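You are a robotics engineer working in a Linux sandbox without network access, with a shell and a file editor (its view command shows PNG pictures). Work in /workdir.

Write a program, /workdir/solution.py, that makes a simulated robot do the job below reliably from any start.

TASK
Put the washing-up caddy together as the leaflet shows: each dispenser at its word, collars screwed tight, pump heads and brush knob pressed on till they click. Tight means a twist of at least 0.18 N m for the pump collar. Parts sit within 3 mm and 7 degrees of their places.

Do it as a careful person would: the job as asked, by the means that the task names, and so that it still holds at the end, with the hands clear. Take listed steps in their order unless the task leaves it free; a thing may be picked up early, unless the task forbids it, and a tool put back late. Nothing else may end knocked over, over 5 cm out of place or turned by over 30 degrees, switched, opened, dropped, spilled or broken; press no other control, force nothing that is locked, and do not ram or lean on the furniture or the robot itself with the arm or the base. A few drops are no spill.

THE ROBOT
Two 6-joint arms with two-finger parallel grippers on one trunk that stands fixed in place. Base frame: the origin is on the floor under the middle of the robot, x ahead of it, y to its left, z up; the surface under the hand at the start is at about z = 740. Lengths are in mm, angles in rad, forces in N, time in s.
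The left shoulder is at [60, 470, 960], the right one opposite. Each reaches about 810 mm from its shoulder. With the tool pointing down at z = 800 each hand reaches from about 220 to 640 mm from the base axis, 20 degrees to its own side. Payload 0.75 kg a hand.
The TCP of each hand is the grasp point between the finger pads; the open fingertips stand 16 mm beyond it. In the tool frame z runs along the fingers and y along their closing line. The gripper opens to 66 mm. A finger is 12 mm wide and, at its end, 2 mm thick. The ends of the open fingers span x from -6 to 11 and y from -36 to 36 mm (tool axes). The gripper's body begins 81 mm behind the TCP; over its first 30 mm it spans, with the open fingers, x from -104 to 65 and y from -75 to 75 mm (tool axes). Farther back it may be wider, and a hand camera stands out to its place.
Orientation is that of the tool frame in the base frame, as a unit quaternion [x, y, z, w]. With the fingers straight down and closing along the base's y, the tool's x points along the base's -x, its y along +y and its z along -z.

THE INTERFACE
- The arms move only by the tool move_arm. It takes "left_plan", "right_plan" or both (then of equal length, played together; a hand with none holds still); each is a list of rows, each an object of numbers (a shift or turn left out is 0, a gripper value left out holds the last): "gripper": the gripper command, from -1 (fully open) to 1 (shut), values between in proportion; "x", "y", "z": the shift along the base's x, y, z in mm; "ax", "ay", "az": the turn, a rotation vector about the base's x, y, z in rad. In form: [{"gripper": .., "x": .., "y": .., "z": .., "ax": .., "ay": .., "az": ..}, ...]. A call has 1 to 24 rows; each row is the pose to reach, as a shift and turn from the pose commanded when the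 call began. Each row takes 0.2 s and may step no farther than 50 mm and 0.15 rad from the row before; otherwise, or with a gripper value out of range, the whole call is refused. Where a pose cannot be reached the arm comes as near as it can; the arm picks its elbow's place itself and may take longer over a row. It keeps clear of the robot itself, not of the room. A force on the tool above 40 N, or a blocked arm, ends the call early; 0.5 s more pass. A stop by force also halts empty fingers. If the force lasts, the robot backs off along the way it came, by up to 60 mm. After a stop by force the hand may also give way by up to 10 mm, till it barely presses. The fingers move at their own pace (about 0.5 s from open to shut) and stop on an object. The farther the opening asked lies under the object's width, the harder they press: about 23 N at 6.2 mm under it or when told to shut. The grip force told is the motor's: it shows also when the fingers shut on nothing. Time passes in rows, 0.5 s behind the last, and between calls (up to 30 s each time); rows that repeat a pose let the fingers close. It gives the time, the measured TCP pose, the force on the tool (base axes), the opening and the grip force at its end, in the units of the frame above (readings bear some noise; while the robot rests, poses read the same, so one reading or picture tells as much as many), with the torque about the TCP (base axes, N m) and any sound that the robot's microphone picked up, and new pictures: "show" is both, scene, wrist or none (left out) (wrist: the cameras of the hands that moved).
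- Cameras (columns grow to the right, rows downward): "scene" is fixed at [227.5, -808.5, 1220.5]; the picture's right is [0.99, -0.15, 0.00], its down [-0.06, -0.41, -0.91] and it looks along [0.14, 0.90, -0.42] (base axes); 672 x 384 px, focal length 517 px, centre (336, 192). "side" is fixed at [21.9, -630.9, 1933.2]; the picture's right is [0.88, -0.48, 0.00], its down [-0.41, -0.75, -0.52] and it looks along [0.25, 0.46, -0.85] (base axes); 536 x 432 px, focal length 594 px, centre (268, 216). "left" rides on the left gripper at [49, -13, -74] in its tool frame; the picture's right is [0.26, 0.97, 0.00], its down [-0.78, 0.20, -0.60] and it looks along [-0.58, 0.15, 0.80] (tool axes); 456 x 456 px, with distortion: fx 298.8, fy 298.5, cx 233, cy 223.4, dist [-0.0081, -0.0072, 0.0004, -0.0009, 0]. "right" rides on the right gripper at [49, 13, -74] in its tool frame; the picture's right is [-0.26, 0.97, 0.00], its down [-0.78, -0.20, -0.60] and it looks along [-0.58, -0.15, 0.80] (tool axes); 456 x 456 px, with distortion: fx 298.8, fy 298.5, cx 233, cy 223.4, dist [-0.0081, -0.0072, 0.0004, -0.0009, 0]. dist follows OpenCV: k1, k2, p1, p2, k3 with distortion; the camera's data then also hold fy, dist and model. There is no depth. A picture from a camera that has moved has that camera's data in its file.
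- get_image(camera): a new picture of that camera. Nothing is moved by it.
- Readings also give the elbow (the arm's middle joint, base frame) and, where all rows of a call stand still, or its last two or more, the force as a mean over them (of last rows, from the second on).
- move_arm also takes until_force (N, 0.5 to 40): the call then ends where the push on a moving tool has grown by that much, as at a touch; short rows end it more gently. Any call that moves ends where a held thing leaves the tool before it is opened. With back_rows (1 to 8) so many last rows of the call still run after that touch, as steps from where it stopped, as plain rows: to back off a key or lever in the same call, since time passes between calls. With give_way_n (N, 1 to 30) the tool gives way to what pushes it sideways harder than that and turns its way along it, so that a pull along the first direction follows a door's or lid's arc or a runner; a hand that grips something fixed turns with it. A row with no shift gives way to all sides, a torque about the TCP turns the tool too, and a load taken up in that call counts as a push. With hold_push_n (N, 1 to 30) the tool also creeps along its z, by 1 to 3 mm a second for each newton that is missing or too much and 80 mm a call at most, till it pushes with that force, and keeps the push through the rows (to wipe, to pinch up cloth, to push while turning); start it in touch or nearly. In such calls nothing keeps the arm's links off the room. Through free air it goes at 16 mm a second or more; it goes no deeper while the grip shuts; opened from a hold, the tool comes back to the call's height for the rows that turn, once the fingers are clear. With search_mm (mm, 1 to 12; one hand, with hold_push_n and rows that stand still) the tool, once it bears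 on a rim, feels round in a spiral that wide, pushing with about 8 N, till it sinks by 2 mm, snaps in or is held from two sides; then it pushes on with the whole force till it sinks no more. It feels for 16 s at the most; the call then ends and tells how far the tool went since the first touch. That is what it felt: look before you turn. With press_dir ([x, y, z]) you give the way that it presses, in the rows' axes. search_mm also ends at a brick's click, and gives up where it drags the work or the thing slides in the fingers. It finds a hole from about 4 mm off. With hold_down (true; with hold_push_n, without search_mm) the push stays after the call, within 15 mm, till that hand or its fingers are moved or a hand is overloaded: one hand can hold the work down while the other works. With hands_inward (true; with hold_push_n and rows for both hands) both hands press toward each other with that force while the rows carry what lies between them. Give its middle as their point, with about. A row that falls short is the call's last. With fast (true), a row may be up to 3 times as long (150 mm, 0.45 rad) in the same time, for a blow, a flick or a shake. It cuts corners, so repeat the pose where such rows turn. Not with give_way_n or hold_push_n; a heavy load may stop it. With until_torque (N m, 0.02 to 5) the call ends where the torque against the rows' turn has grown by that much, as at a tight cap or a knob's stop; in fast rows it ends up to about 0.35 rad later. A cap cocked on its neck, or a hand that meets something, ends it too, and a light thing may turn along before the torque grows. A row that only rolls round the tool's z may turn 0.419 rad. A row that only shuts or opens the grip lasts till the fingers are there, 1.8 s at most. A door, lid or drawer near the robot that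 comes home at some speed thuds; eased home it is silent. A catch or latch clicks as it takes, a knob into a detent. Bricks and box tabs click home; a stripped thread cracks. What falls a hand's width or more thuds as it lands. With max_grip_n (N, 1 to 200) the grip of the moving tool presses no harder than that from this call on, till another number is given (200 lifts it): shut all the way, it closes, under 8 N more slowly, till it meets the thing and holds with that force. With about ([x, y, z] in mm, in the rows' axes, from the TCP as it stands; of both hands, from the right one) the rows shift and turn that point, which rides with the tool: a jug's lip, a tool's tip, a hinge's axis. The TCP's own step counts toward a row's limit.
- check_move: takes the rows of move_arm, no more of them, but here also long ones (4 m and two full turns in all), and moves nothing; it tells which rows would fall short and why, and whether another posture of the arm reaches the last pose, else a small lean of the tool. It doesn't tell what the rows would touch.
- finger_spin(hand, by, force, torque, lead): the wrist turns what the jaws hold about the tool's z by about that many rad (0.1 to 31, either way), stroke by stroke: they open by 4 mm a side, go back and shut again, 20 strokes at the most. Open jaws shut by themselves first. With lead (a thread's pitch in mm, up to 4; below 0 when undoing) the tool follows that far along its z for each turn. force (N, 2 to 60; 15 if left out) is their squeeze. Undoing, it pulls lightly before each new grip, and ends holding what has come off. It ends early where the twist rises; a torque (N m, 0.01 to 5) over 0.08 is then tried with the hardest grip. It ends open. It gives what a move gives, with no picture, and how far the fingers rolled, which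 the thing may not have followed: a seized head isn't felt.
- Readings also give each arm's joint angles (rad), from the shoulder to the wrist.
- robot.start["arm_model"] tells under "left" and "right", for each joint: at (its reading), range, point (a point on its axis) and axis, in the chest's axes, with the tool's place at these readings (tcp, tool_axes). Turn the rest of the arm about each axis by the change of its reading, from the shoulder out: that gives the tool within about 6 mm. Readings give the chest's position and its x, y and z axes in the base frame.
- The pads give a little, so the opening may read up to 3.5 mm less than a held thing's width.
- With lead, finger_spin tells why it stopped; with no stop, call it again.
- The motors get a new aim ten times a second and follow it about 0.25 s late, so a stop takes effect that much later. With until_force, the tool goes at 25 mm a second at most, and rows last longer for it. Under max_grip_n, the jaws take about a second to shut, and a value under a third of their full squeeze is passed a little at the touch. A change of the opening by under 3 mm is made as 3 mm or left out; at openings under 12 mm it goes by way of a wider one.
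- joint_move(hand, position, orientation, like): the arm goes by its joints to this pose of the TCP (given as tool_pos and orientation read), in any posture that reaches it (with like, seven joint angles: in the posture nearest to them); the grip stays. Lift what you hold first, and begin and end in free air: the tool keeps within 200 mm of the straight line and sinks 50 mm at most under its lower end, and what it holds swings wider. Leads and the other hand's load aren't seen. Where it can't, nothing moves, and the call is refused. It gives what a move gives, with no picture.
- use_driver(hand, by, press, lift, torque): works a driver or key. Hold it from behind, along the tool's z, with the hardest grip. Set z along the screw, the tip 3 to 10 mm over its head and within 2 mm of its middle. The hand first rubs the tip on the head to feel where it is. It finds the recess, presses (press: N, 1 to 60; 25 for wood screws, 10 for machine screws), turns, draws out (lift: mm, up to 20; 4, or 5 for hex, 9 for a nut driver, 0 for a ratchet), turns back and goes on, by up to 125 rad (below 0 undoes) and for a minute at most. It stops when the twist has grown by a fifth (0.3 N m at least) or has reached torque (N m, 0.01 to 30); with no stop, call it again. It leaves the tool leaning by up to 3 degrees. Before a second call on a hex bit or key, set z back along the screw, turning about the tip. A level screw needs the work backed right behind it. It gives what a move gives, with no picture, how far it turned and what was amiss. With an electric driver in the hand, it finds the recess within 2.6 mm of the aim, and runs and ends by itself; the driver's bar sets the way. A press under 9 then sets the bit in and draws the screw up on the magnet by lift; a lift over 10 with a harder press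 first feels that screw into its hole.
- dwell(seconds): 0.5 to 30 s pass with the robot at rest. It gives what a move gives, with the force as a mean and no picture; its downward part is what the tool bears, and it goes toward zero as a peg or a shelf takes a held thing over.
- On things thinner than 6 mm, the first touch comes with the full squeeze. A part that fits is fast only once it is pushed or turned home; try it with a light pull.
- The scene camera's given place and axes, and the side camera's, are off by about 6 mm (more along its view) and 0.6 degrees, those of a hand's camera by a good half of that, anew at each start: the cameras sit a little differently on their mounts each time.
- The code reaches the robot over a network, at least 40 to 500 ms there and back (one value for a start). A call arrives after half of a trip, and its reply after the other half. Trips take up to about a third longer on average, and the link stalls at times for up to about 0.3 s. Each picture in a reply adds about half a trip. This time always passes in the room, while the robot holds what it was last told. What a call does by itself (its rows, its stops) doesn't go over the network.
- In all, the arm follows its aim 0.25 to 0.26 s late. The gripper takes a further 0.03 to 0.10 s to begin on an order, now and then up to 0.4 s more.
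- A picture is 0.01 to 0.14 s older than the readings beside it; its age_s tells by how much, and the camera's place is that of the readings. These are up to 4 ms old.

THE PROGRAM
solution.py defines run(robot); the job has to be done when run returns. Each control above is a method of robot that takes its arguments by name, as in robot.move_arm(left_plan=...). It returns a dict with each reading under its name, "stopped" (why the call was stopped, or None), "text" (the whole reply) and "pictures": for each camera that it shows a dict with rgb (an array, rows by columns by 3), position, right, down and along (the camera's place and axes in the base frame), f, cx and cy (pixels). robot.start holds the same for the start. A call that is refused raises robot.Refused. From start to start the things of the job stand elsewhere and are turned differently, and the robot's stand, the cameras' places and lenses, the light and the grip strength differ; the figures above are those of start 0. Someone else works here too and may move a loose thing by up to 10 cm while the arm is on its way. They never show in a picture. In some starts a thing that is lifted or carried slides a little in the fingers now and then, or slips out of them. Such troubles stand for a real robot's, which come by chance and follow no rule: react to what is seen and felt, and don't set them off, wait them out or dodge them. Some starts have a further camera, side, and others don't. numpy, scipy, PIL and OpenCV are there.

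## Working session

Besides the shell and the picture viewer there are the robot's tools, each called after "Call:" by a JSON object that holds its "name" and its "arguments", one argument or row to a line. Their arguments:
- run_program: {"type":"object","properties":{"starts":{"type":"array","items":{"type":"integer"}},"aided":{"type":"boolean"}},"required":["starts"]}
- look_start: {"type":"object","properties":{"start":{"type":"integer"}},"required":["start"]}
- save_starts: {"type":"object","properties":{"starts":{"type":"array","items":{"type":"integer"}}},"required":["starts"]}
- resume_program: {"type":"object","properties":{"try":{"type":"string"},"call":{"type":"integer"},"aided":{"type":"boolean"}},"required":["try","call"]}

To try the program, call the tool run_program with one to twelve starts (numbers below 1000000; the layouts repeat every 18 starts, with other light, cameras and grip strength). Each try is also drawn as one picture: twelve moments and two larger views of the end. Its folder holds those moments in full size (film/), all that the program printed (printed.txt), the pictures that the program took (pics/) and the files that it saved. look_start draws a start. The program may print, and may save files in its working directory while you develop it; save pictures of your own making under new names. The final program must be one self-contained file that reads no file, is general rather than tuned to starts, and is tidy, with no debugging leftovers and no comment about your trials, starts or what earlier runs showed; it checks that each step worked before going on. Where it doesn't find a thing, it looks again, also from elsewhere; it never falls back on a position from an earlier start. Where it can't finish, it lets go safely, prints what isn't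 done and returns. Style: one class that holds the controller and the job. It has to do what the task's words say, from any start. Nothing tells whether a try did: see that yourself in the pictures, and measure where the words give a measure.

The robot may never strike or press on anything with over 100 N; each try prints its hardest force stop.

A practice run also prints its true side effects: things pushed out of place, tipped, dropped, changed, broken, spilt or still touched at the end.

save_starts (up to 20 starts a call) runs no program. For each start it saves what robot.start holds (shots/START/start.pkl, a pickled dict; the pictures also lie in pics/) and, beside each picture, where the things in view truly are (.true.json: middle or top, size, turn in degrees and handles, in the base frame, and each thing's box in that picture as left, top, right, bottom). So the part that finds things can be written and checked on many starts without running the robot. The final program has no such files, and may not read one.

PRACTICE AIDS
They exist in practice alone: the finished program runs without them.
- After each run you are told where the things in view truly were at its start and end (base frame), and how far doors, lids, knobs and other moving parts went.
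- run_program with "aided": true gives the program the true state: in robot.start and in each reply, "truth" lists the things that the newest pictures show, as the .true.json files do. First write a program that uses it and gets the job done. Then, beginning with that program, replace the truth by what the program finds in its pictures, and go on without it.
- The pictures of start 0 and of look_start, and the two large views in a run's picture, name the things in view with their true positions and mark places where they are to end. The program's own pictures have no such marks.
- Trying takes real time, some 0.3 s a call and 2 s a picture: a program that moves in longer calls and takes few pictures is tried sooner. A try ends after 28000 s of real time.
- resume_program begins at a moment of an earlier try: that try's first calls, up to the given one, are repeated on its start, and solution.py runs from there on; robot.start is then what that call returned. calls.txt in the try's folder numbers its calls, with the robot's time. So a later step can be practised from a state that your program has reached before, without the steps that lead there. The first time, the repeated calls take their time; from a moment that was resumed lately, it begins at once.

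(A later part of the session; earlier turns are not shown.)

```bash
cd /workdir && cat src/b_shapes.py
```

```text
# ---------------------------------------------------------------- shapes

def lathe(profile, x=0, sides=32):
    """Rings of points round an upright axis, from (radius, height) pairs."""
    angles = np.arange(sides) * 2 * np.pi / sides
    circle = np.c_[np.cos(angles), np.sin(angles)] * (1 + (np.pi / sides) ** 2 / 3)
    return np.array([np.c_[circle * radius + [x, 0], np.full(sides, z)] for radius, z in profile])


def prism(profile, x=0, y=0, bevel=0):
    """Rectangular rings of points, from (half length, half width, height) triples."""
    rings = []
    for a, b, z in profile:
        cut = min(bevel, a, b)
        half = np.array([(a, b - cut), (a - cut, b), (cut - a, b), (-a, b - cut)] if bevel else [(a, b), (-a, b)])
        rings.append(np.c_[np.r_[half, -half] + [x, y], np.full(2 * len(half), z)])
    return np.array(rings)


def box(a, b, low, high, y=0, bevel=0):
    sides = [(a - bevel, b - bevel, low), (a, b, low + bevel), (a, b, high - bevel), (a - bevel, b - bevel, high)]
    return prism([(0, 0, low)] + (sides if bevel else sides[1:3]) + [(0, 0, high)], 0, y, bevel)


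def well(x, a, b, top):
    rim = [(4, 10.3), (4, top - 1.7), (3.2, top), (0, top - 3.6), (0, 10.3)]
    return prism([(a + out, b + out, z) for out, z in rim], x)


def mesh(lofts, crease=62):
    """Faces and edges over stacks of rings; an edge sharper than the crease shows as a line."""
    corners, faces, edges, sides = [], [], [], []
    for loft in lofts:
        rings, count = loft.shape[:2]
        first_corner, first_face = sum(map(len, corners)), sum(map(len, faces))
        ring, place = np.mgrid[:rings - 1, :count]
        here, beside = ring * count + place, ring * count + (place + 1) % count
        corners.append(loft.reshape(-1, 3))
        faces.append(first_corner + np.dstack([here, beside, beside + count, here + count]).reshape(-1, 4))
        edges.append(first_corner + np.r_[np.dstack([beside, beside + count]),
                                          np.dstack([here, beside])[1:]].reshape(-1, 2))
        sides.append(first_face + np.r_[np.dstack([here, beside]),
                                        np.dstack([here, here - count])[1:]].reshape(-1, 2))
    corners, faces, edges, sides = map(np.concatenate, (corners, faces, edges, sides))
    quads, ends = corners[faces], corners[edges]
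    spans = np.cross(quads[:, 2] - quads[:, 0], quads[:, 3] - quads[:, 1])
    normals = unit(spans)
    fold = (normals[sides[:, 0]] * normals[sides[:, 1]]).sum(1)
    real = (fold < 0.9999) & (length(normals[sides]).min(1) > 0.5) & (length(ends[:, 0] - ends[:, 1]) > 1e-3)
    middle = (corners.min(0) + corners.max(0)) / 2
    return Record(quads=quads, normals=normals, levels=(normals * quads.mean(1)).sum(1), ends=ends[real],
                  sides=sides[real], sharp=fold[real] < np.cos(np.radians(crease)), areas=length(spans) / 2,
                  middle=middle, radius=length(corners - middle).max())


def outline(shape, eye, step):
    """Points and directions along the edges that face the eye, about one step of angle apart."""
    facing = (shape.normals @ eye > shape.levels)[shape.sides].sum(1)
    start, end = shape.ends[(facing == 1) | ((facing == 2) & shape.sharp)].swapaxes(0, 1)
    sight = (start + end) / 2 - eye
    spans = length(np.cross(end - start, sight)) / length(sight) ** 2
    passed = np.cumsum(spans)
    marks = np.arange(step / 2, spans.sum(), step)
    edge = np.searchsorted(passed[:-1], marks)
    along = (end - start)[edge]
    return end[edge] - along * ((passed[edge] - marks) / spans[edge])[:, None], unit(along)


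def hides(shape, frame, points):
    """Which of the points a shape hides; all is given as seen from the camera."""
    hidden = np.zeros(len(points), bool)
    near = length(np.cross(unit(points), carry(frame, shape.middle))) < shape.radius
    if near.any():
        back = inverse(frame)
        eye, local = back[:3, 3], carry(back, points[near])
        front = shape.normals @ eye > shape.levels
        behind = local @ shape.normals[front].T < shape.levels[front] - 0.3
        quads = shape.quads[front] - eye
        for wall in np.cross(quads, np.roll(quads, -1, 1)).swapaxes(0, 1):
            behind &= (local - eye) @ wall.T <= 1e-3
        hidden[near] = behind.any(1)
    return hidden


def slab(a, b, low, high, x=0, y=0):
    """A box to keep clear of: middle, half sizes and the radius of its upright edges."""
    return [x, y, (low + high) / 2, a, b, (high - low) / 2, 0]


def drum(radius, low, high, x=0):
    return [x, 0, (low + high) / 2, radius, radius, (high - low) / 2, radius]


def walls(x, a, b, top):
    return [solid for sign in (-1, 1) for solid in (slab(2, b + 4, 10, top, x + sign * (a + 2)),
                                                    slab(a + 4, 2, 10, top, x, sign * (b + 2)))]


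def gaps(solids, points):
    """The distance of each point from the nearest of the solids; below zero inside."""
    over = abs(points[..., None, :] - solids[:, :3]) - solids[:, 3:6]
    flat = over[..., :2] + solids[:, 6:]
    across = length(np.maximum(flat, 0)) + np.minimum(flat.max(-1), 0) - solids[:, 6]
    outside = np.hypot(np.maximum(across, 0), np.maximum(over[..., 2], 0))
    return (outside + np.minimum(np.maximum(across, over[..., 2]), 0)).min(-1)


def skin(solids, step):
    """Points spread over the surfaces of the solids."""
    points = []
    for solid in np.array(solids, float):
        axes = [np.linspace(-1, 1, int(np.ceil(2 * half / step)) + 1) for half in solid[3:6]]
        grid = np.stack(np.meshgrid(*axes), -1).reshape(-1, 3)
        grid = grid[abs(grid).max(1) == 1]
        if solid[6]:
            grid[:, :2] = unit(grid[:, :2]) * abs(grid[:, :2]).max(1, keepdims=True)
        points.append(solid[:3] + grid * solid[3:6])
    return np.concatenate(points)


def finger_loft(sign):
    sections = [(0, 0, 18, 18, -80), (-22, 22, 9.5, 29, -80), (-22, 33.4, 7.6, 29, -61),
                (-22.8, 33.4, 6.7, 28.2, -51.7), (-20.75, 19.2, 5.3, 25.2, -37.9),
                (-1.73, 8.23, 0.1, 1.76, 16), (3, 3, 1, 1, 16)]
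    loft = np.array([[(near, outer, z), (far, outer, z), (far, inner, z), (near, inner, z)]
                     for far, near, inner, outer, z in sections])
    return loft[:, ::sign] * [1, sign, 1]


@lru_cache(64)
def finger_pair(opening):
    return Record(shape=mesh([finger_loft(sign) + [0, sign * opening / 2, 0] for sign in (1, -1)], 180))


FINGER_SKIN = np.concatenate([np.linspace(finger_loft(1)[5], finger_loft(1)[4], 10).reshape(-1, 3),
                              np.linspace(finger_loft(1)[3], finger_loft(1)[1], 4).reshape(-1, 3), [[3, 1.8, 16]]])
GRIPPER = np.array([slab(30, 75, -118, -81), slab(30, 26, -150, -92, -74), slab(15, 24, -92, -60, 52),
                    slab(34, 32, -235, -118)])
GRIPPER_SKIN = skin(GRIPPER, 22)
PAD = np.array([3.0, 0, 8])
ROUND = 24
TILTS = np.radians([-48, -36, -24, -12, 0, 12, 24, 36, 48, 60])


def hand_skin(opening):
    """Points on the gripper, and the room that each needs round it."""
    finger = FINGER_SKIN + [0, opening / 2, 0]
    return np.r_[finger, finger * [1, -1, 1], GRIPPER_SKIN], np.repeat([0, 9], [2 * len(finger), len(GRIPPER_SKIN)])


def opening_for(width):
    return min(width + 14, 66)


def sort(lofts, solids, rims, turns, grips=(), crease=62, swing=np.pi, apart=(7, 7), doubt=2.5):
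    """A kind of part: its looks, its bulk, the level rims that show from above, its symmetry and its grips.

    A grip is (offset, height, width, flat); a flat one closes along the part's x alone. The grasps
    are the tool's poses on the part, by grip, azimuth and tilt.
    """
    solids = np.array(solids, float)
    towers = solids + np.array([0, 0, -100, 0, 0, 100, 0])
    azimuths = spin(2, np.arange(ROUND) * 2 * np.pi / ROUND)[:, None]
    grasps, allowed = [], []
    for offset, height, width, flat in grips:
        grasps.append(azimuths @ np.array([pointing([offset, 0, height], 0, tilt) for tilt in TILTS]) @ pose(-PAD))
        points, padding = hand_skin(opening_for(width))
        square = np.arange(ROUND)[:, None] % (ROUND // 2) == ROUND // 4
        allowed.append(((gaps(towers, carry(grasps[-1], points)) - padding).min(-1) > 2.5) & (square | (not flat)))
    return Record(shape=mesh(lofts, crease), solids=solids, towers=towers, skin=skin(solids, 14), rims=rims,
                  turns=turns, swing=swing / turns, apart=apart, doubt=doubt, grasps=np.array(grasps),
                  allowed=np.array(allowed), widths=[grip[2] for grip in grips])


def ring(radius, z, x=0):
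    return lathe([(radius, z)], x, 24)[0]


def frame_of(a, b, z, x=0, y=0):
    return prism([(a, b, z)], x, y)[0]


GRID_BARS = np.linspace(-34.4, 34.4, 8)
KINDS = {
    "base": sort(
        [prism([(139.5, 45.7, 0), (139.5, 45.7, 9), (138.2, 44.4, 10.3), (0, 0, 10.3)]),
         well(-108.1, 25.6, 25.6, 31), well(-42.1, 25.6, 25.6, 31), well(33.65, 33.8, 37.8, 41.1),
         lathe([(32.3, 10.3), (32.3, 18.2), (28.3, 18.2), (28.3, 10.3)], 105.8)],
        [slab(140, 46, 0, 10), drum(32.3, 10, 18, 105.8)]
        + walls(-108, 25.6, 25.6, 31) + walls(-42, 25.6, 25.6, 31) + walls(33.7, 33.8, 37.8, 41),
        [frame_of(139.5, 45.7, 10), frame_of(28, 28, 31, -108), frame_of(28, 28, 31, -42),
         frame_of(36, 40, 41, 33.7), ring(30, 18, 106)], 1, crease=60),
    "leaflet": sort(
        [carry(spin(1, 0.5), box(0.3, 210, 0, 298))],
        [slab(30, 215, 0, z + 20, 0.55 * z + 29) for z in range(0, 260, 20)],
        [np.array([[0, -210, 1], [0, 210, 1]])], 1, swing=0.3, apart=(7, 61), doubt=35),
    "block": sort([box(27.8, 59.8, 0, 72)], [slab(28, 60, 0, 72)], [frame_of(28, 60, 72)], 2),
    "bottle": sort(
        [box(25, 25, 0, 90.6, bevel=3.1), lathe([(12, 90.6), (12, 108), (8, 108), (8, 90.7)])],
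        [slab(25, 25, 0, 90.5), drum(12, 90, 108)], [frame_of(24, 24, 90), ring(8, 108), ring(12, 108)], 4,
        [(0, 102, 24, False)]),
    "pump": sort(
        [lathe([(0, -100), (2.5, -100), (2.5, -38), (7.7, -38), (7.7, 0), (11.4, 0), (11.4, 1.5), (5.75, 1.5),
                (5.75, 34.3), (5.1, 35), (0, 35)], sides=24)],
        [drum(2.5, -100, -38), drum(7.7, -38, 0), drum(11.4, 0, 1.5), drum(5.75, 1.5, 35)],
        [ring(5.7, 35), ring(11.4, 1.5)], ROUND, [(0, 22, 11.5, False)], crease=50),
    "collar": sort([lathe([(0, 0), (15.4, 0), (15.4, 17), (6.05, 17), (6.05, 15)])],
                   [drum(16, 0, 17)], [ring(15.4, 17), ring(6, 17), ring(6, 17)], ROUND, [(0, 11, 31, False)]),
    "head": sort(
        [lathe([(0, 0), (10.2, 0), (10.2, 19), (9.2, 20), (0, 20)], sides=24), box(3.65, 13, 14, 19.1, -21.5, 0.8)],
        [drum(10.3, 0, 20), slab(3.7, 13, 14, 19, 0, -21.5)], [ring(10, 19), frame_of(3.6, 12, 19, 0, -22.5)], 1,
        [(0, 12, 20.4, False)]),
    "grid": sort(
        [box(33, 2.6, 0, 5.6, y) for y in (-34.4, 34.4)] + [box(2, 35.4, 5, 41.9), box(4.95, 13.8, 41.1, 56, bevel=1.2)],
        [slab(33, 37, 0, 5.6), slab(2, 35.5, 5, 42), slab(5, 14, 41, 56)],
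        [frame_of(33, 2.6, 5, 0, y) for y in GRID_BARS] + [frame_of(5, 14, 56), frame_of(2, 35, 42)], 2,
        [(0, 51, 10, True)], doubt=5),
    "bar": sort([box(12.5, 35, 0, 54, bevel=2.2)], [slab(12.5, 35, 0, 54)], [frame_of(12, 34.5, 53)], 2,
                [(offset, 45, 25, True) for offset in (-23, 0, 23)]),
    "dish": sort([lathe([(0, 0), (28, 0), (28, 24), (22.7, 24), (22.7, 6.7), (0, 6.7)])],
                 [drum(28, 0, 24)], [ring(28, 24), ring(22.7, 24)], ROUND, [(0, 19, 56, False)]),
    "brush": sort(
        [lathe([(0, 0), (20.6, 0), (20.6, 21.5), (22, 21.5), (22, 34.7), (4.9, 34.7), (4.9, 48), (0, 48)])],
        [drum(20.6, 0, 21), drum(22, 21, 35), drum(5, 35, 48)], [ring(22, 35), ring(4.9, 48)], ROUND,
        [(0, 31, 44, False)]),
    "knob": sort([lathe([(0, 0), (11.3, 0), (11.3, 15.3), (16, 15.8), (16, 26.8), (10.95, 32), (0, 32)])],
                 [drum(11.3, 0, 15), drum(16, 15, 32)], [ring(11, 32), ring(16, 27)], ROUND,
                 [(0, 26, 32, False)], crease=30),
}



# Each part's kind, and its lightness, redness and blueness compared with the table.
PARTS = {
    "base": ("base", -0.55, -0.02, 0.04),
    "leaflet": ("leaflet", 0.25, 0.06, -0.12),
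    "pump block": ("block", 0, 0.17, -0.21),
    "DISH dispenser": ("bottle", -0.25, -0.27, -0.29),
    "HANDS dispenser": ("bottle", 0.18, 0.07, -0.13),
    "soap": ("bar", -0.06, -0.28, 0.31),
    "brush": ("brush", 0.03, 0.16, -0.24),
    "knob": ("knob", -0.48, 0.55, -0.09),
    "grid": ("grid", 0.05, 0.02, -0.01),
    "dish": ("dish", 0.09, 0.02, -0.02),
    "pumice": ("bar", 0.15, 0.02, -0.04),
    "first head": ("head", -0.6, 0, 0.02),
    "second head": ("head", -0.6, 0, 0.02),
    "first collar": ("collar", -0.08, 0.03, -0.04),
    "second collar": ("collar", -0.08, 0.03, -0.04),
    "first pump": ("pump", 0.08, 0.02, -0.02),
    "second pump": ("pump", 0.08, 0.02, -0.02),
}
```

```bash
cd /workdir && cat src/c_pictures.py
```

```text
# ---------------------------------------------------------------- pictures

def make_view(picture, hand, joints, opening):
    logs = np.log(picture["rgb"].astype(np.float32) + 30)
    return Record(hand=hand, joints=joints, opening=opening, logs=cv2.GaussianBlur(logs, (0, 0), 0.7), fields={},
                  focal=np.array([picture["f"], picture.get("fy", picture["f"])]),
                  centre=np.array([picture["cx"], picture["cy"]]) - 0.5, dist=np.array(picture.get("dist", [0] * 5)).tolist())


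def project(view, points):
    depth = np.maximum(points[..., 2], 1)
    x, y = points[..., 0] / depth, points[..., 1] / depth
    k1, k2, p1, p2, k3 = view.dist
    out = np.minimum(x * x + y * y, 2)
    gain = 1 + out * (k1 + out * (k2 + out * k3))
    return np.stack([x * gain + 2 * p1 * x * y + p2 * (out + 2 * x * x),
                     y * gain + 2 * p2 * x * y + p1 * (out + 2 * y * y)], -1) * view.focal + view.centre


def in_picture(view, pixels):
    return ((pixels > 3) & (pixels < np.array(view.logs.shape[1::-1]) - 4)).all(-1)


def pick_up(image, pixels, border=cv2.BORDER_REPLICATE):
    """The image's values at a two-dimensional array of pixels."""
    return cv2.remap(image, pixels.astype(np.float32), None, cv2.INTER_LINEAR, borderMode=border)


def edge_field(view, blur):
    """At each pixel the strength of the edge, as a vector at twice the angle of its normal."""
    if 0 not in view.fields:
        dx, dy = cv2.Sobel(view.logs, -1, 1, 0) / 8, cv2.Sobel(view.logs, -1, 0, 1) / 8
        field = np.dstack([(dx * dx - dy * dy).mean(2), (2 * dx * dy).mean(2)])
        strength = np.maximum(np.sqrt(length(field)) - 0.004, 0)
        view.fields[0] = unit(field) * (strength / (strength + 0.02))[..., None]
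    if blur not in view.fields:
        field = view.fields[0]
        view.fields[blur] = cv2.GaussianBlur(field, (0, 0), blur) - 0.7 * cv2.GaussianBlur(field, (0, 0), 3 * blur + 2)
    return view.fields[blur]


def doubled(normals):
    return np.stack([normals[..., 0] ** 2 - normals[..., 1] ** 2, 2 * normals[..., 0] * normals[..., 1]], -1)


def trace(view, shape, frame, screens, step=4):
    """The visible marks on a shape's outline: place, pixel, normal, and how a motion shifts them along it."""
    local, along = outline(shape, inverse(frame)[:3, 3], step / view.focal[0])
    points = carry(frame, local)
    kept = np.flatnonzero(in_picture(view, project(view, points)) & (points[:, 2] > 10))
    for screen in screens:
        if len(kept):
            kept = kept[~hides(*screen, points[kept])]
    local, points = local[kept], points[kept]
    pixels = project(view, points)
    normals = unit(project(view, carry(frame, local + 0.1 * along[kept])) - pixels)[:, ::-1] * [1, -1]
    across = normals * view.focal / points[:, 2:]
    pull = np.c_[across, -(across * points[:, :2]).sum(1) / points[:, 2]] @ frame[:3, :3]
    return Record(local=local, pixels=pixels, normals=normals, slopes=np.c_[pull, np.cross(local, pull)],
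                  blur=0.15 * view.focal[0] / points[:, 2])


def edges_near(view, marks, reach):
    """The offsets and weights of the picture's edges along the normal of each mark."""
    steps = np.arange(-reach - 0.5, reach + 0.6, 0.5)
    line = marks.pixels[:, None] + steps[:, None] * marks.normals[:, None]
    aside = marks.normals[:, None, ::-1] * [1.5, -1.5]
    values = sum(pick_up(view.logs, line + k * aside) for k in (-1, 0, 1)) / 3
    rise = np.sqrt(((values[:, 2:] - values[:, :-2]) ** 2).mean(2))
    before, here, after = rise[:, :-2], rise[:, 1:-1], rise[:, 2:]
    peak = (here >= before) & (here > after) & (here > 0.012)
    offsets = steps[2:-2] + 0.25 * (before - after) / np.minimum(before - 2 * here + after, -1e-6)
    return np.where(peak, offsets, 0), np.where(peak, (here - 0.012) / (here + 0.04), 0)


def fit_outline(view, shape, frame, screens, spread, motion, rounds):
    """Fits a shape to a picture by a small motion of known covariance."""
    for widths in rounds:
        item = (shape, frame @ twist(motion))
        marks, begun = trace(view, *item, screens + [item]), motion
        if len(marks.local) < 10:
            return Record(motion=motion, quality=0, count=0)
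        offsets, strengths = edges_near(view, marks, int(2.5 * widths[0]) + 2)
        for width in widths:
            shifts, slack = marks.slopes @ (motion - begun), np.hypot(width, marks.blur)
            weights = strengths * np.exp(-0.5 * ((offsets - shifts[:, None]) / slack[:, None]) ** 2)
            total = weights.sum(1)
            misses = (weights * offsets).sum(1) / np.maximum(total, 1e-9) - shifts
            trust = total / (total + 0.03)
            weighted = marks.slopes.T * trust / (4 * slack ** 2)
            grip = weighted @ marks.slopes
            damping = np.linalg.inv(np.eye(6) + grip @ spread)
            news = damping @ weighted @ (misses + marks.slopes @ motion)
            motion = spread @ news
    return Record(motion=motion, news=news, gain=damping @ grip, count=len(marks.local),
                  quality=np.mean(trust * np.exp(-0.6 * (misses / slack) ** 2)))


def search_outline(view, marks, frame, spread, count, random):
    """Likely motions of a shape whose place is known too roughly for a direct fit."""
    chosen = np.linspace(0, len(marks.local) - 1, 80).astype(int)
    values, vectors = np.linalg.eigh(spread)
    root = vectors * np.sqrt(np.maximum(values, 0))
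    scale = np.sqrt(((marks.slopes @ root) ** 2).mean(0))
    draws = 1.3 * random.standard_normal((count, 6))
    for blur, keep in ((3, count // 125 + 8), (2, count // 250 + 6), (1.2, 6), (1.2, 6)):
        pixels = project(view, carry(frame @ twist(draws @ root.T), marks.local[chosen]).astype(np.float32))
        match = pick_up(edge_field(view, blur), pixels, cv2.BORDER_CONSTANT) * doubled(marks.normals[chosen])
        best = draws[np.argsort(0.001 * (draws ** 2).sum(1) - match.sum(2).mean(1))[:keep]]
        jitter = np.minimum(0.45 * blur / np.maximum(scale, 1e-6), 0.5)
        draws = np.r_[best, np.repeat(best, 40, 0) + jitter * random.standard_normal((40 * keep, 6))]
    apart = [best[0]]
    for draw in best:
        if all(length((draw - other) * scale) > 3 for other in apart):
            apart.append(draw)
    return [root @ draw for draw in apart[:3]]


def best_fit(view, shape, frame, screens, spread, random):
    """A shape's fit, with a search first where its place is vague. None if it is out of sight."""
    marks = trace(view, shape, frame, screens + [(shape, frame)], 3)
    if len(marks.local) < 14:
        return None
    vague = np.sqrt(np.mean((marks.slopes @ spread * marks.slopes).sum(1)))
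    starts = [np.zeros(6)]
    if vague > 2.5:
        starts += search_outline(view, marks, frame, spread, int(min(25 * vague ** 2, 4000)), random)
    rounds = [(4, 3, 2), (2, 1.4, 1), (1, 0.7, 0.6)] if vague > 1.2 else [(1.5, 1.0, 0.7), (0.7, 0.6)]
    fits = [fit_outline(view, shape, frame, screens, spread, start, rounds) for start in starts]
    return max(fits, key=lambda fit: fit.quality * min(1, 1.6 * fit.count / len(marks.local)))


def colours(view, shape, frame, screens, random):
    """The colours, as logarithms, at points spread over what shows of a shape."""
    sight = inverse(frame)[:3, 3] - shape.quads.mean(1)
    areas = np.maximum((unit(sight) * shape.normals).sum(1), 0) * shape.areas
    quads = shape.quads[random.choice(len(areas), 120, p=areas / areas.sum())]
    points = carry(frame, (quads * random.dirichlet(np.ones(4), len(quads))[..., None]).sum(1))
    shown = in_picture(view, project(view, points))
    for screen in screens + [(shape, frame)]:
        shown &= ~hides(*screen, points)
    return pick_up(view.logs, project(view, points)[None])[0, shown]


CELL = 2.0
FLOOR = np.stack(np.meshgrid(np.arange(200, 800, CELL), np.arange(-500, 600, CELL), indexing="ij"), -1)


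def free_mask(view, screens):
    """Where in the picture the fingers don't block the sight."""
    mask = np.ones(view.logs.shape[:2], np.float32)
    for shape, frame in screens:
        for quad in project(view, carry(frame, shape.quads)):
            cv2.fillConvexPoly(mask, np.clip(quad, -2000, 2000).astype(np.int32), 0)
    return cv2.erode(mask, np.ones((13, 13)), borderValue=0)


def plan_view(sights, height, blur):
    """The edges of several (view, camera, mask) sights, laid on one level plane."""
    total, weight = np.zeros(FLOOR.shape, np.float32), np.zeros(FLOOR.shape[:2], np.float32)
    plane = np.dstack([FLOOR, np.full(FLOOR.shape[:2], height)])[::4, ::4]
    for view, camera, mask in sights:
        coarse = project(view, carry(inverse(camera), plane)).astype(np.float32)
        cells = np.dstack(np.meshgrid(np.arange(FLOOR.shape[1]), np.arange(FLOOR.shape[0]))) / 4
        pixels = pick_up(coarse, cells)
        seen = pick_up(mask, pixels, cv2.BORDER_CONSTANT) > 0.5
        field = pick_up(edge_field(view, blur), pixels)[seen]
        angle = np.arctan2(field[:, 1], field[:, 0]) / 2
        normals = np.c_[np.cos(angle), np.sin(angle)]
        level = np.stack([(pick_up(slope, cells)[seen] * normals).sum(1)
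                          for slope in np.gradient(coarse, axis=(0, 1))], -1)
        total[seen] += doubled(unit(level)) * length(field)[:, None]
        weight[seen] += 1
    return total / (weight[..., None] + min(len(sights) / 4, 2))


def rim_matches(kind, plane_at, area, count):
    """The upright poses within an area at which a kind's rims best match the edges on their planes."""
    points, normals = [], []
    extent = length(np.concatenate(kind.rims)[:, :2]).max()
    for rim in kind.rims:
        ahead = np.roll(rim, -1, 0) - rim
        for corner, edge in zip(rim, ahead):
            pieces = int(np.ceil(length(edge) / max(4, extent / 9)))
            points += [corner + edge * (k + 0.5) / pieces for k in range(pieces)]
            normals += [unit(np.array([edge[1], -edge[0], 0]))] * pieces
    points, normals = np.array(points), np.array(normals)
    margin = int(extent / CELL) + 2
    planes = {z: np.pad(plane_at(TABLE + z).transpose(2, 0, 1), ((0, 0), (margin, margin), (margin, margin)))
              for z in set(points[:, 2])}
    rows, columns = FLOOR.shape[:2]
    best, best_yaw = np.full((rows, columns), -1, np.float32), np.zeros((rows, columns))
    for yaw in np.arange(-kind.swing, kind.swing, max(3.5 / extent, 0.03)) if kind.turns < ROUND else [0]:
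        score = np.zeros((rows, columns), np.float32)
        cells = np.round(carry(spin(2, yaw), points)[:, :2] / CELL).astype(int) + margin
        for (i, j), z, weights in zip(cells, points[:, 2], doubled(carry(spin(2, yaw), normals)) / len(points)):
            for plane, weight in zip(planes[z], weights):
                score = cv2.scaleAdd(plane[i:i + rows, j:j + columns], weight, score)
        best_yaw[score > best] = yaw
        best = np.maximum(best, score)
    peaks = np.argwhere(area & (best > 0) & (best == cv2.dilate(best, np.ones(kind.apart))))
    peaks = peaks[np.argsort(-best[tuple(peaks.T)])[:count]]
    return [pose([*FLOOR[i, j], TABLE], [0, 0, best_yaw[i, j]]) for i, j in peaks]
```

```bash
cd /workdir && cat src/d_sense.py
```

```text
# ---------------------------------------------------------------- the controller and the job

STATES = 6 * 25
LEARNING = np.array([1, 0.7, 0.8, 1, 1, 1])
SURVEY = [(400, 100, 950, -0.8), (400, 200, 950, -1.8), (300, 150, 1000, 0), (450, 220, 960, -0.2),
          (430, 260, 960, 0.7), (320, 330, 1000, 0), (350, 200, 970, 1.7)]
DETOUR = 1.0
WOBBLE = np.repeat([0.6, 0.003], 3)


class Mishap(Exception):
    """Something did not go as planned; the step has to be taken anew."""


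class Node:
    """Something whose pose the filter holds, relative to a parent or to the room."""

    def __init__(self, slot, frame, parent=None, **more):
        self.slot, self.frame, self.parent = slot, frame, parent
        self.hand = None
        vars(self).update(more)


class CaddyJob:
    def __init__(self, robot):
        self.robot, self.reading = robot, robot.start
        self.random = np.random.default_rng(0)
        self.spread, self.nodes = np.zeros((STATES, STATES)), []
        self.parts = {name: self.add_node(np.eye(4), name=name, kind=KINDS[kind], tint=np.array(tint), found=False)
                      for name, (kind, *tint) in PARTS.items()}
        self.arms, self.tools, self.cameras = {}, {}, {}
        for hand in HANDS:
            stand = self.add_node(np.eye(4))
            self.loosen(stand, [9, 4, 3, 0.008, 0.008, 0.003], inverse(pose(SHOULDER[hand])))
            joints = read_joints(hand, robot.start)
            arm = self.add_node(None, stand, hand=hand, offsets=np.zeros(6), joints=joints,
                                aim=joints + sag(hand, joints), opening=66.0)
            self.loosen(arm, [0.013, 0.013, 0.013, 0.045, 0.045, 0.045])
            picture = robot.start["pictures"][hand]
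            camera = np.eye(4)
            camera[:3] = np.c_[picture["right"], picture["down"], picture["along"], picture["position"]]
            mount = twist(untwist(inverse(forward(hand, joints)) @ camera))
            self.arms[hand], self.tools[hand] = arm, self.add_node(np.eye(4), arm)
            self.cameras[hand] = self.add_node(mount, self.tools[hand])
            self.loosen(self.cameras[hand], [3, 3, 5, 0.006, 0.006, 0.006])
        self.first_spread = self.spread.copy()

    # ------------------------------------------------------------ the filter

    def add_node(self, frame, parent=None, **more):
        first = 6 * len(self.nodes)
        self.nodes.append(Node(slice(first, first + 6), frame, parent, **more))
        return self.nodes[-1]

    def loosen(self, node, doubts, frame=None):
        """Adds doubt to a node's pose, along its own axes or those from which it is seen in the frame."""
        root = np.diag(np.array(doubts, float))
        if frame is not None:
            root = adjoint(inverse(frame)) @ root
        self.spread[node.slot, node.slot] += root @ root.T

    def settle(self, node, frame, parent, doubts):
        """Forgets what was known of a node and puts it at this pose relative to a parent."""
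        node.frame, node.parent = frame, parent
        self.spread[node.slot], self.spread[:, node.slot] = 0, 0
        self.loosen(node, doubts)

    def drift(self, hand, travel):
        """What the arm's model misses in one posture fades as the joints travel on."""
        tool, keep = self.tools[hand], np.exp(-travel / 0.3)
        tool.frame = twist(keep * untwist(tool.frame))
        self.spread[tool.slot] *= keep
        self.spread[:, tool.slot] *= keep
        self.loosen(tool, WOBBLE * np.sqrt(1 - keep ** 2))

    def locate(self, node, view=None):
        """A node's pose in the room, and how the filter's errors move it."""
        if node is None:
            return np.eye(4), np.zeros((6, STATES))
        outer, slopes = self.locate(node.parent, view)
        if node.hand:
            joints = (view.joints if view and view.hand == node.hand else node.joints) + node.offsets
            slopes[:, node.slot] = adjoint(outer) @ jacobian(node.hand, joints, np.zeros(3))
            return outer @ forward(node.hand, joints), slopes
        frame = outer @ node.frame
        if node.slot:
            slopes[:, node.slot] = adjoint(frame)
        return frame, slopes

    def place(self, node, view=None):
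        if node is None:
            return np.eye(4)
        if node.hand:
            joints = view.joints if view and view.hand == node.hand else node.joints
            return node.parent.frame @ forward(node.hand, joints + node.offsets)
        return self.place(node.parent, view) @ node.frame

    def correct(self, fit):
        """Takes a fit into the filter."""
        cross = self.spread @ fit.slopes.T
        step = cross @ fit.news
        self.spread -= cross @ fit.gain @ cross.T
        self.spread = (self.spread + self.spread.T) / 2
        for node in self.nodes:
            if node.hand:
                node.offsets = node.offsets + step[node.slot]
            else:
                node.frame = node.frame @ twist(step[node.slot])

    @contextmanager
    def supposing(self):
        """Whatever the filter takes in within this block is forgotten afterwards."""
        spread, states = self.spread.copy(), [dict(vars(node)) for node in self.nodes]
        yield
        self.spread = spread
        for node, state in zip(self.nodes, states):
            vars(node).update(state)

    def known(self, *but):
        return [part for part in self.parts.values() if part.found and part not in but]

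    def stand_at(self, part, frame, doubt):
        """Takes a part to stand on the table at about this pose."""
        swing = 0 if part.kind.turns == ROUND else doubt / part.kind.shape.radius
        self.settle(part, upright(frame), None, [doubt, doubt, 0.15, 0.002, 0.002, swing])
        part.found = True

    # ------------------------------------------------------------ seeing

    def fingers(self, view):
        return Node(None, np.eye(4), self.tools[view.hand], kind=finger_pair(round(view.opening, 1)))

    def sighted(self, view, nodes):
        """The shapes of the nodes with their poses as seen from the camera."""
        back = inverse(self.place(self.cameras[view.hand], view))
        return [(node.kind.shape, back @ self.place(node, view)) for node in nodes]

    def screens(self, view, but=None):
        """What may hide something in a view."""
        return self.sighted(view, [self.fingers(view)] + self.known(but))

    def match(self, view, node):
        """Fits a node to a view, within what the filter allows; None if it is out of sight."""
        frame, own = self.locate(node, view)
        slopes = adjoint(inverse(frame)) @ (own - self.locate(self.cameras[view.hand], view)[1])
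        noise = np.repeat([0.15, 0.12 / max(node.kind.shape.radius, 30)], 3)
        fit = best_fit(view, *self.sighted(view, [node])[0], self.screens(view, node) if node.slot else [],
                       slopes @ self.spread @ slopes.T + np.diag(noise ** 2), self.random)
        if fit:
            fit.slopes = slopes
        return fit

    def register(self, view, node, least=0.4):
        """Takes a node's fit to a view into the filter if it is good, and gives its quality."""
        fit = self.match(view, node)
        if fit and fit.quality > least:
            self.correct(fit)
        return fit.quality if fit else np.nan

    def likeness(self, view, part):
        """How much of a part's outline is filled with its colour, judged against the table round it."""
        frame = self.place(part, view)
        around = lathe([(part.kind.shape.radius + gap, TABLE) for gap in (10, 30, 50)]) + [*frame[:2, 3], 0]
        pixels = project(view, carry(inverse(self.place(self.cameras[view.hand], view)), around))
        table = pick_up(view.logs, pixels)[in_picture(view, pixels)]
        found = colours(view, *self.sighted(view, [part])[0], self.screens(view, part), self.random)
        if len(table) < 10 or len(found) < 5:
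            return 0.3
        warmth = table[:, 0] - table[:, 2]
        tints = found - np.median(table[warmth <= np.median(warmth)], 0)
        tints = tints @ np.array([[0, 1, 0], [1, -1, 0], [0, -1, 1]]).T
        slack = [0.35, 0.06, 0.08] + np.array([0, 0.35, 0.35]) * abs(part.tint)
        return np.mean(np.exp(-0.5 * (((tints - part.tint) / slack) ** 2).sum(1)))

    def review(self, views, parts):
        """Takes in what earlier views show of these parts."""
        for view in views:
            self.drift(view.hand, np.inf)
            for part in parts:
                self.register(view, part)

    def judge(self, part, frame, views, doubt):
        """How well the views bear out that a part stands at about this pose, and the pose that they give."""
        with self.supposing():
            self.stand_at(part, frame, doubt)
            self.review(views, [part])
            fits = [(self.match(view, part), view) for view in views]
            fits = [(fit.quality * self.likeness(view, part) ** 0.5, min(fit.count / part.kind.shape.radius, 2))
                    for fit, view in fits if fit and fit.count]
            score = sum(quality * weight for quality, weight in fits) / (0.3 + sum(weight for _, weight in fits))
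            return score, part.frame

    def planes(self, views, blur):
        """The edges of the views on a level plane, as a function of its height."""
        sights = [(view, self.place(self.cameras[view.hand], view),
                   free_mask(view, self.sighted(view, [self.fingers(view)]))) for view in views]
        return lru_cache(None)(lambda height: plan_view(sights, height, blur))

    def vacant(self, part):
        """The cells of the table at which a part could stand."""
        cells = np.dstack([FLOOR, np.full(FLOOR.shape[:2], TABLE + 5)])
        least = min(part.kind.solids[0, 3:5].min() - 3, 20)
        free = np.ones(FLOOR.shape[:2], bool)
        for other in self.known(part):
            if other.parent is None:
                free &= gaps(other.kind.solids[:1], carry(inverse(other.frame), cells)) > least
        return free

    def find(self, part, views, planes, area=True):
        """Searches the views for a part that stands on the table, and tells whether it is there."""
        trials = []
        for frame in rim_matches(part.kind, planes, area & self.vacant(part), 20):
            trials.append(self.judge(part, frame, views, part.kind.doubt))
            if len(trials) > 1 and max(score for score, _ in trials) > 0.42:
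                break
        score, frame = max(trials, key=lambda trial: trial[0], default=(0, None))
        self.note(part.name, [(round(s, 2), f[:2, 3].round()) for s, f in sorted(trials, key=lambda t: -t[0])[:3]])
        if score > 0.3:
            self.stand_at(part, frame, 2)
            self.review(views, [part])
        return score > 0.3

    def find_base(self, views):
        """Finds the base while the arms' errors are still unknown, from the views toward the middle."""
        base, everywhere = self.parts["base"], np.ones(FLOOR.shape[:2], bool)
        trials = [self.judge(base, frame, [view] + [other for other in views[:4] if other is not view], 15)
                  for view in views[:2] for frame in rim_matches(base.kind, self.planes([view], 2.5), everywhere, 2)]
        score, frame = max(trials, key=lambda trial: trial[0], default=(0, None))
        self.note("base", [(round(s, 2), f[:2, 3].round()) for s, f in sorted(trials, key=lambda t: -t[0])[:4]])
        if score > 0.3:
            self.stand_at(base, frame, 15)
            self.review(views, [base])
        return score > 0.3

    def calibrate(self, views, share):
        """Takes in the survey anew, from the present estimates and with this share of the first doubt."""
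        self.spread = share ** 2 * self.first_spread
        for part in self.known():
            self.stand_at(part, part.frame, 2)
        for view in views[:8]:
            self.register(view, self.fingers(view), 0.6)
        self.review(views, self.known())

    def take_stock(self, views):
        """Finds the things that are still missing, and tells whether none is left."""
        base, block = self.parts["base"], self.parts["pump block"]
        pumps = [part for part in self.parts.values() if part.kind is KINDS["pump"]]
        if not base.found:
            self.calibrate(views, 1)
            if not self.find_base(views):
                return False
            self.calibrate(views, 0.3)
        behind = (FLOOR[..., 0] > base.frame[0, 3] + 60) & (abs(FLOOR[..., 1]) < 200)
        for _ in range(2):
            planes = self.planes(views, 1.2)
            missing = [part for part in self.parts.values() if not part.found and part not in pumps]
            found = [self.find(part, views, planes, behind if part.name == "leaflet" else True) for part in missing]
            self.calibrate(views, 0.2)
            if all(found):
                break
        else:
            return False
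        for pump, side in zip(pumps, (30, -30)):
            self.settle(pump, pose([0, side, 111]), block, [0.6, 0.6, 0.5, 0.01, 0.01, 0])
            pump.found = True
        self.review(views, pumps)
        self.outline_work_area()
        return True

    def outline_work_area(self):
        middles = [part.frame[:2, 3] for part in self.known(self.parts["leaflet"]) if part.parent is None]
        self.work_area = cv2.convexHull(np.array(middles, np.float32))

    def note(self, *words):
        pass
```

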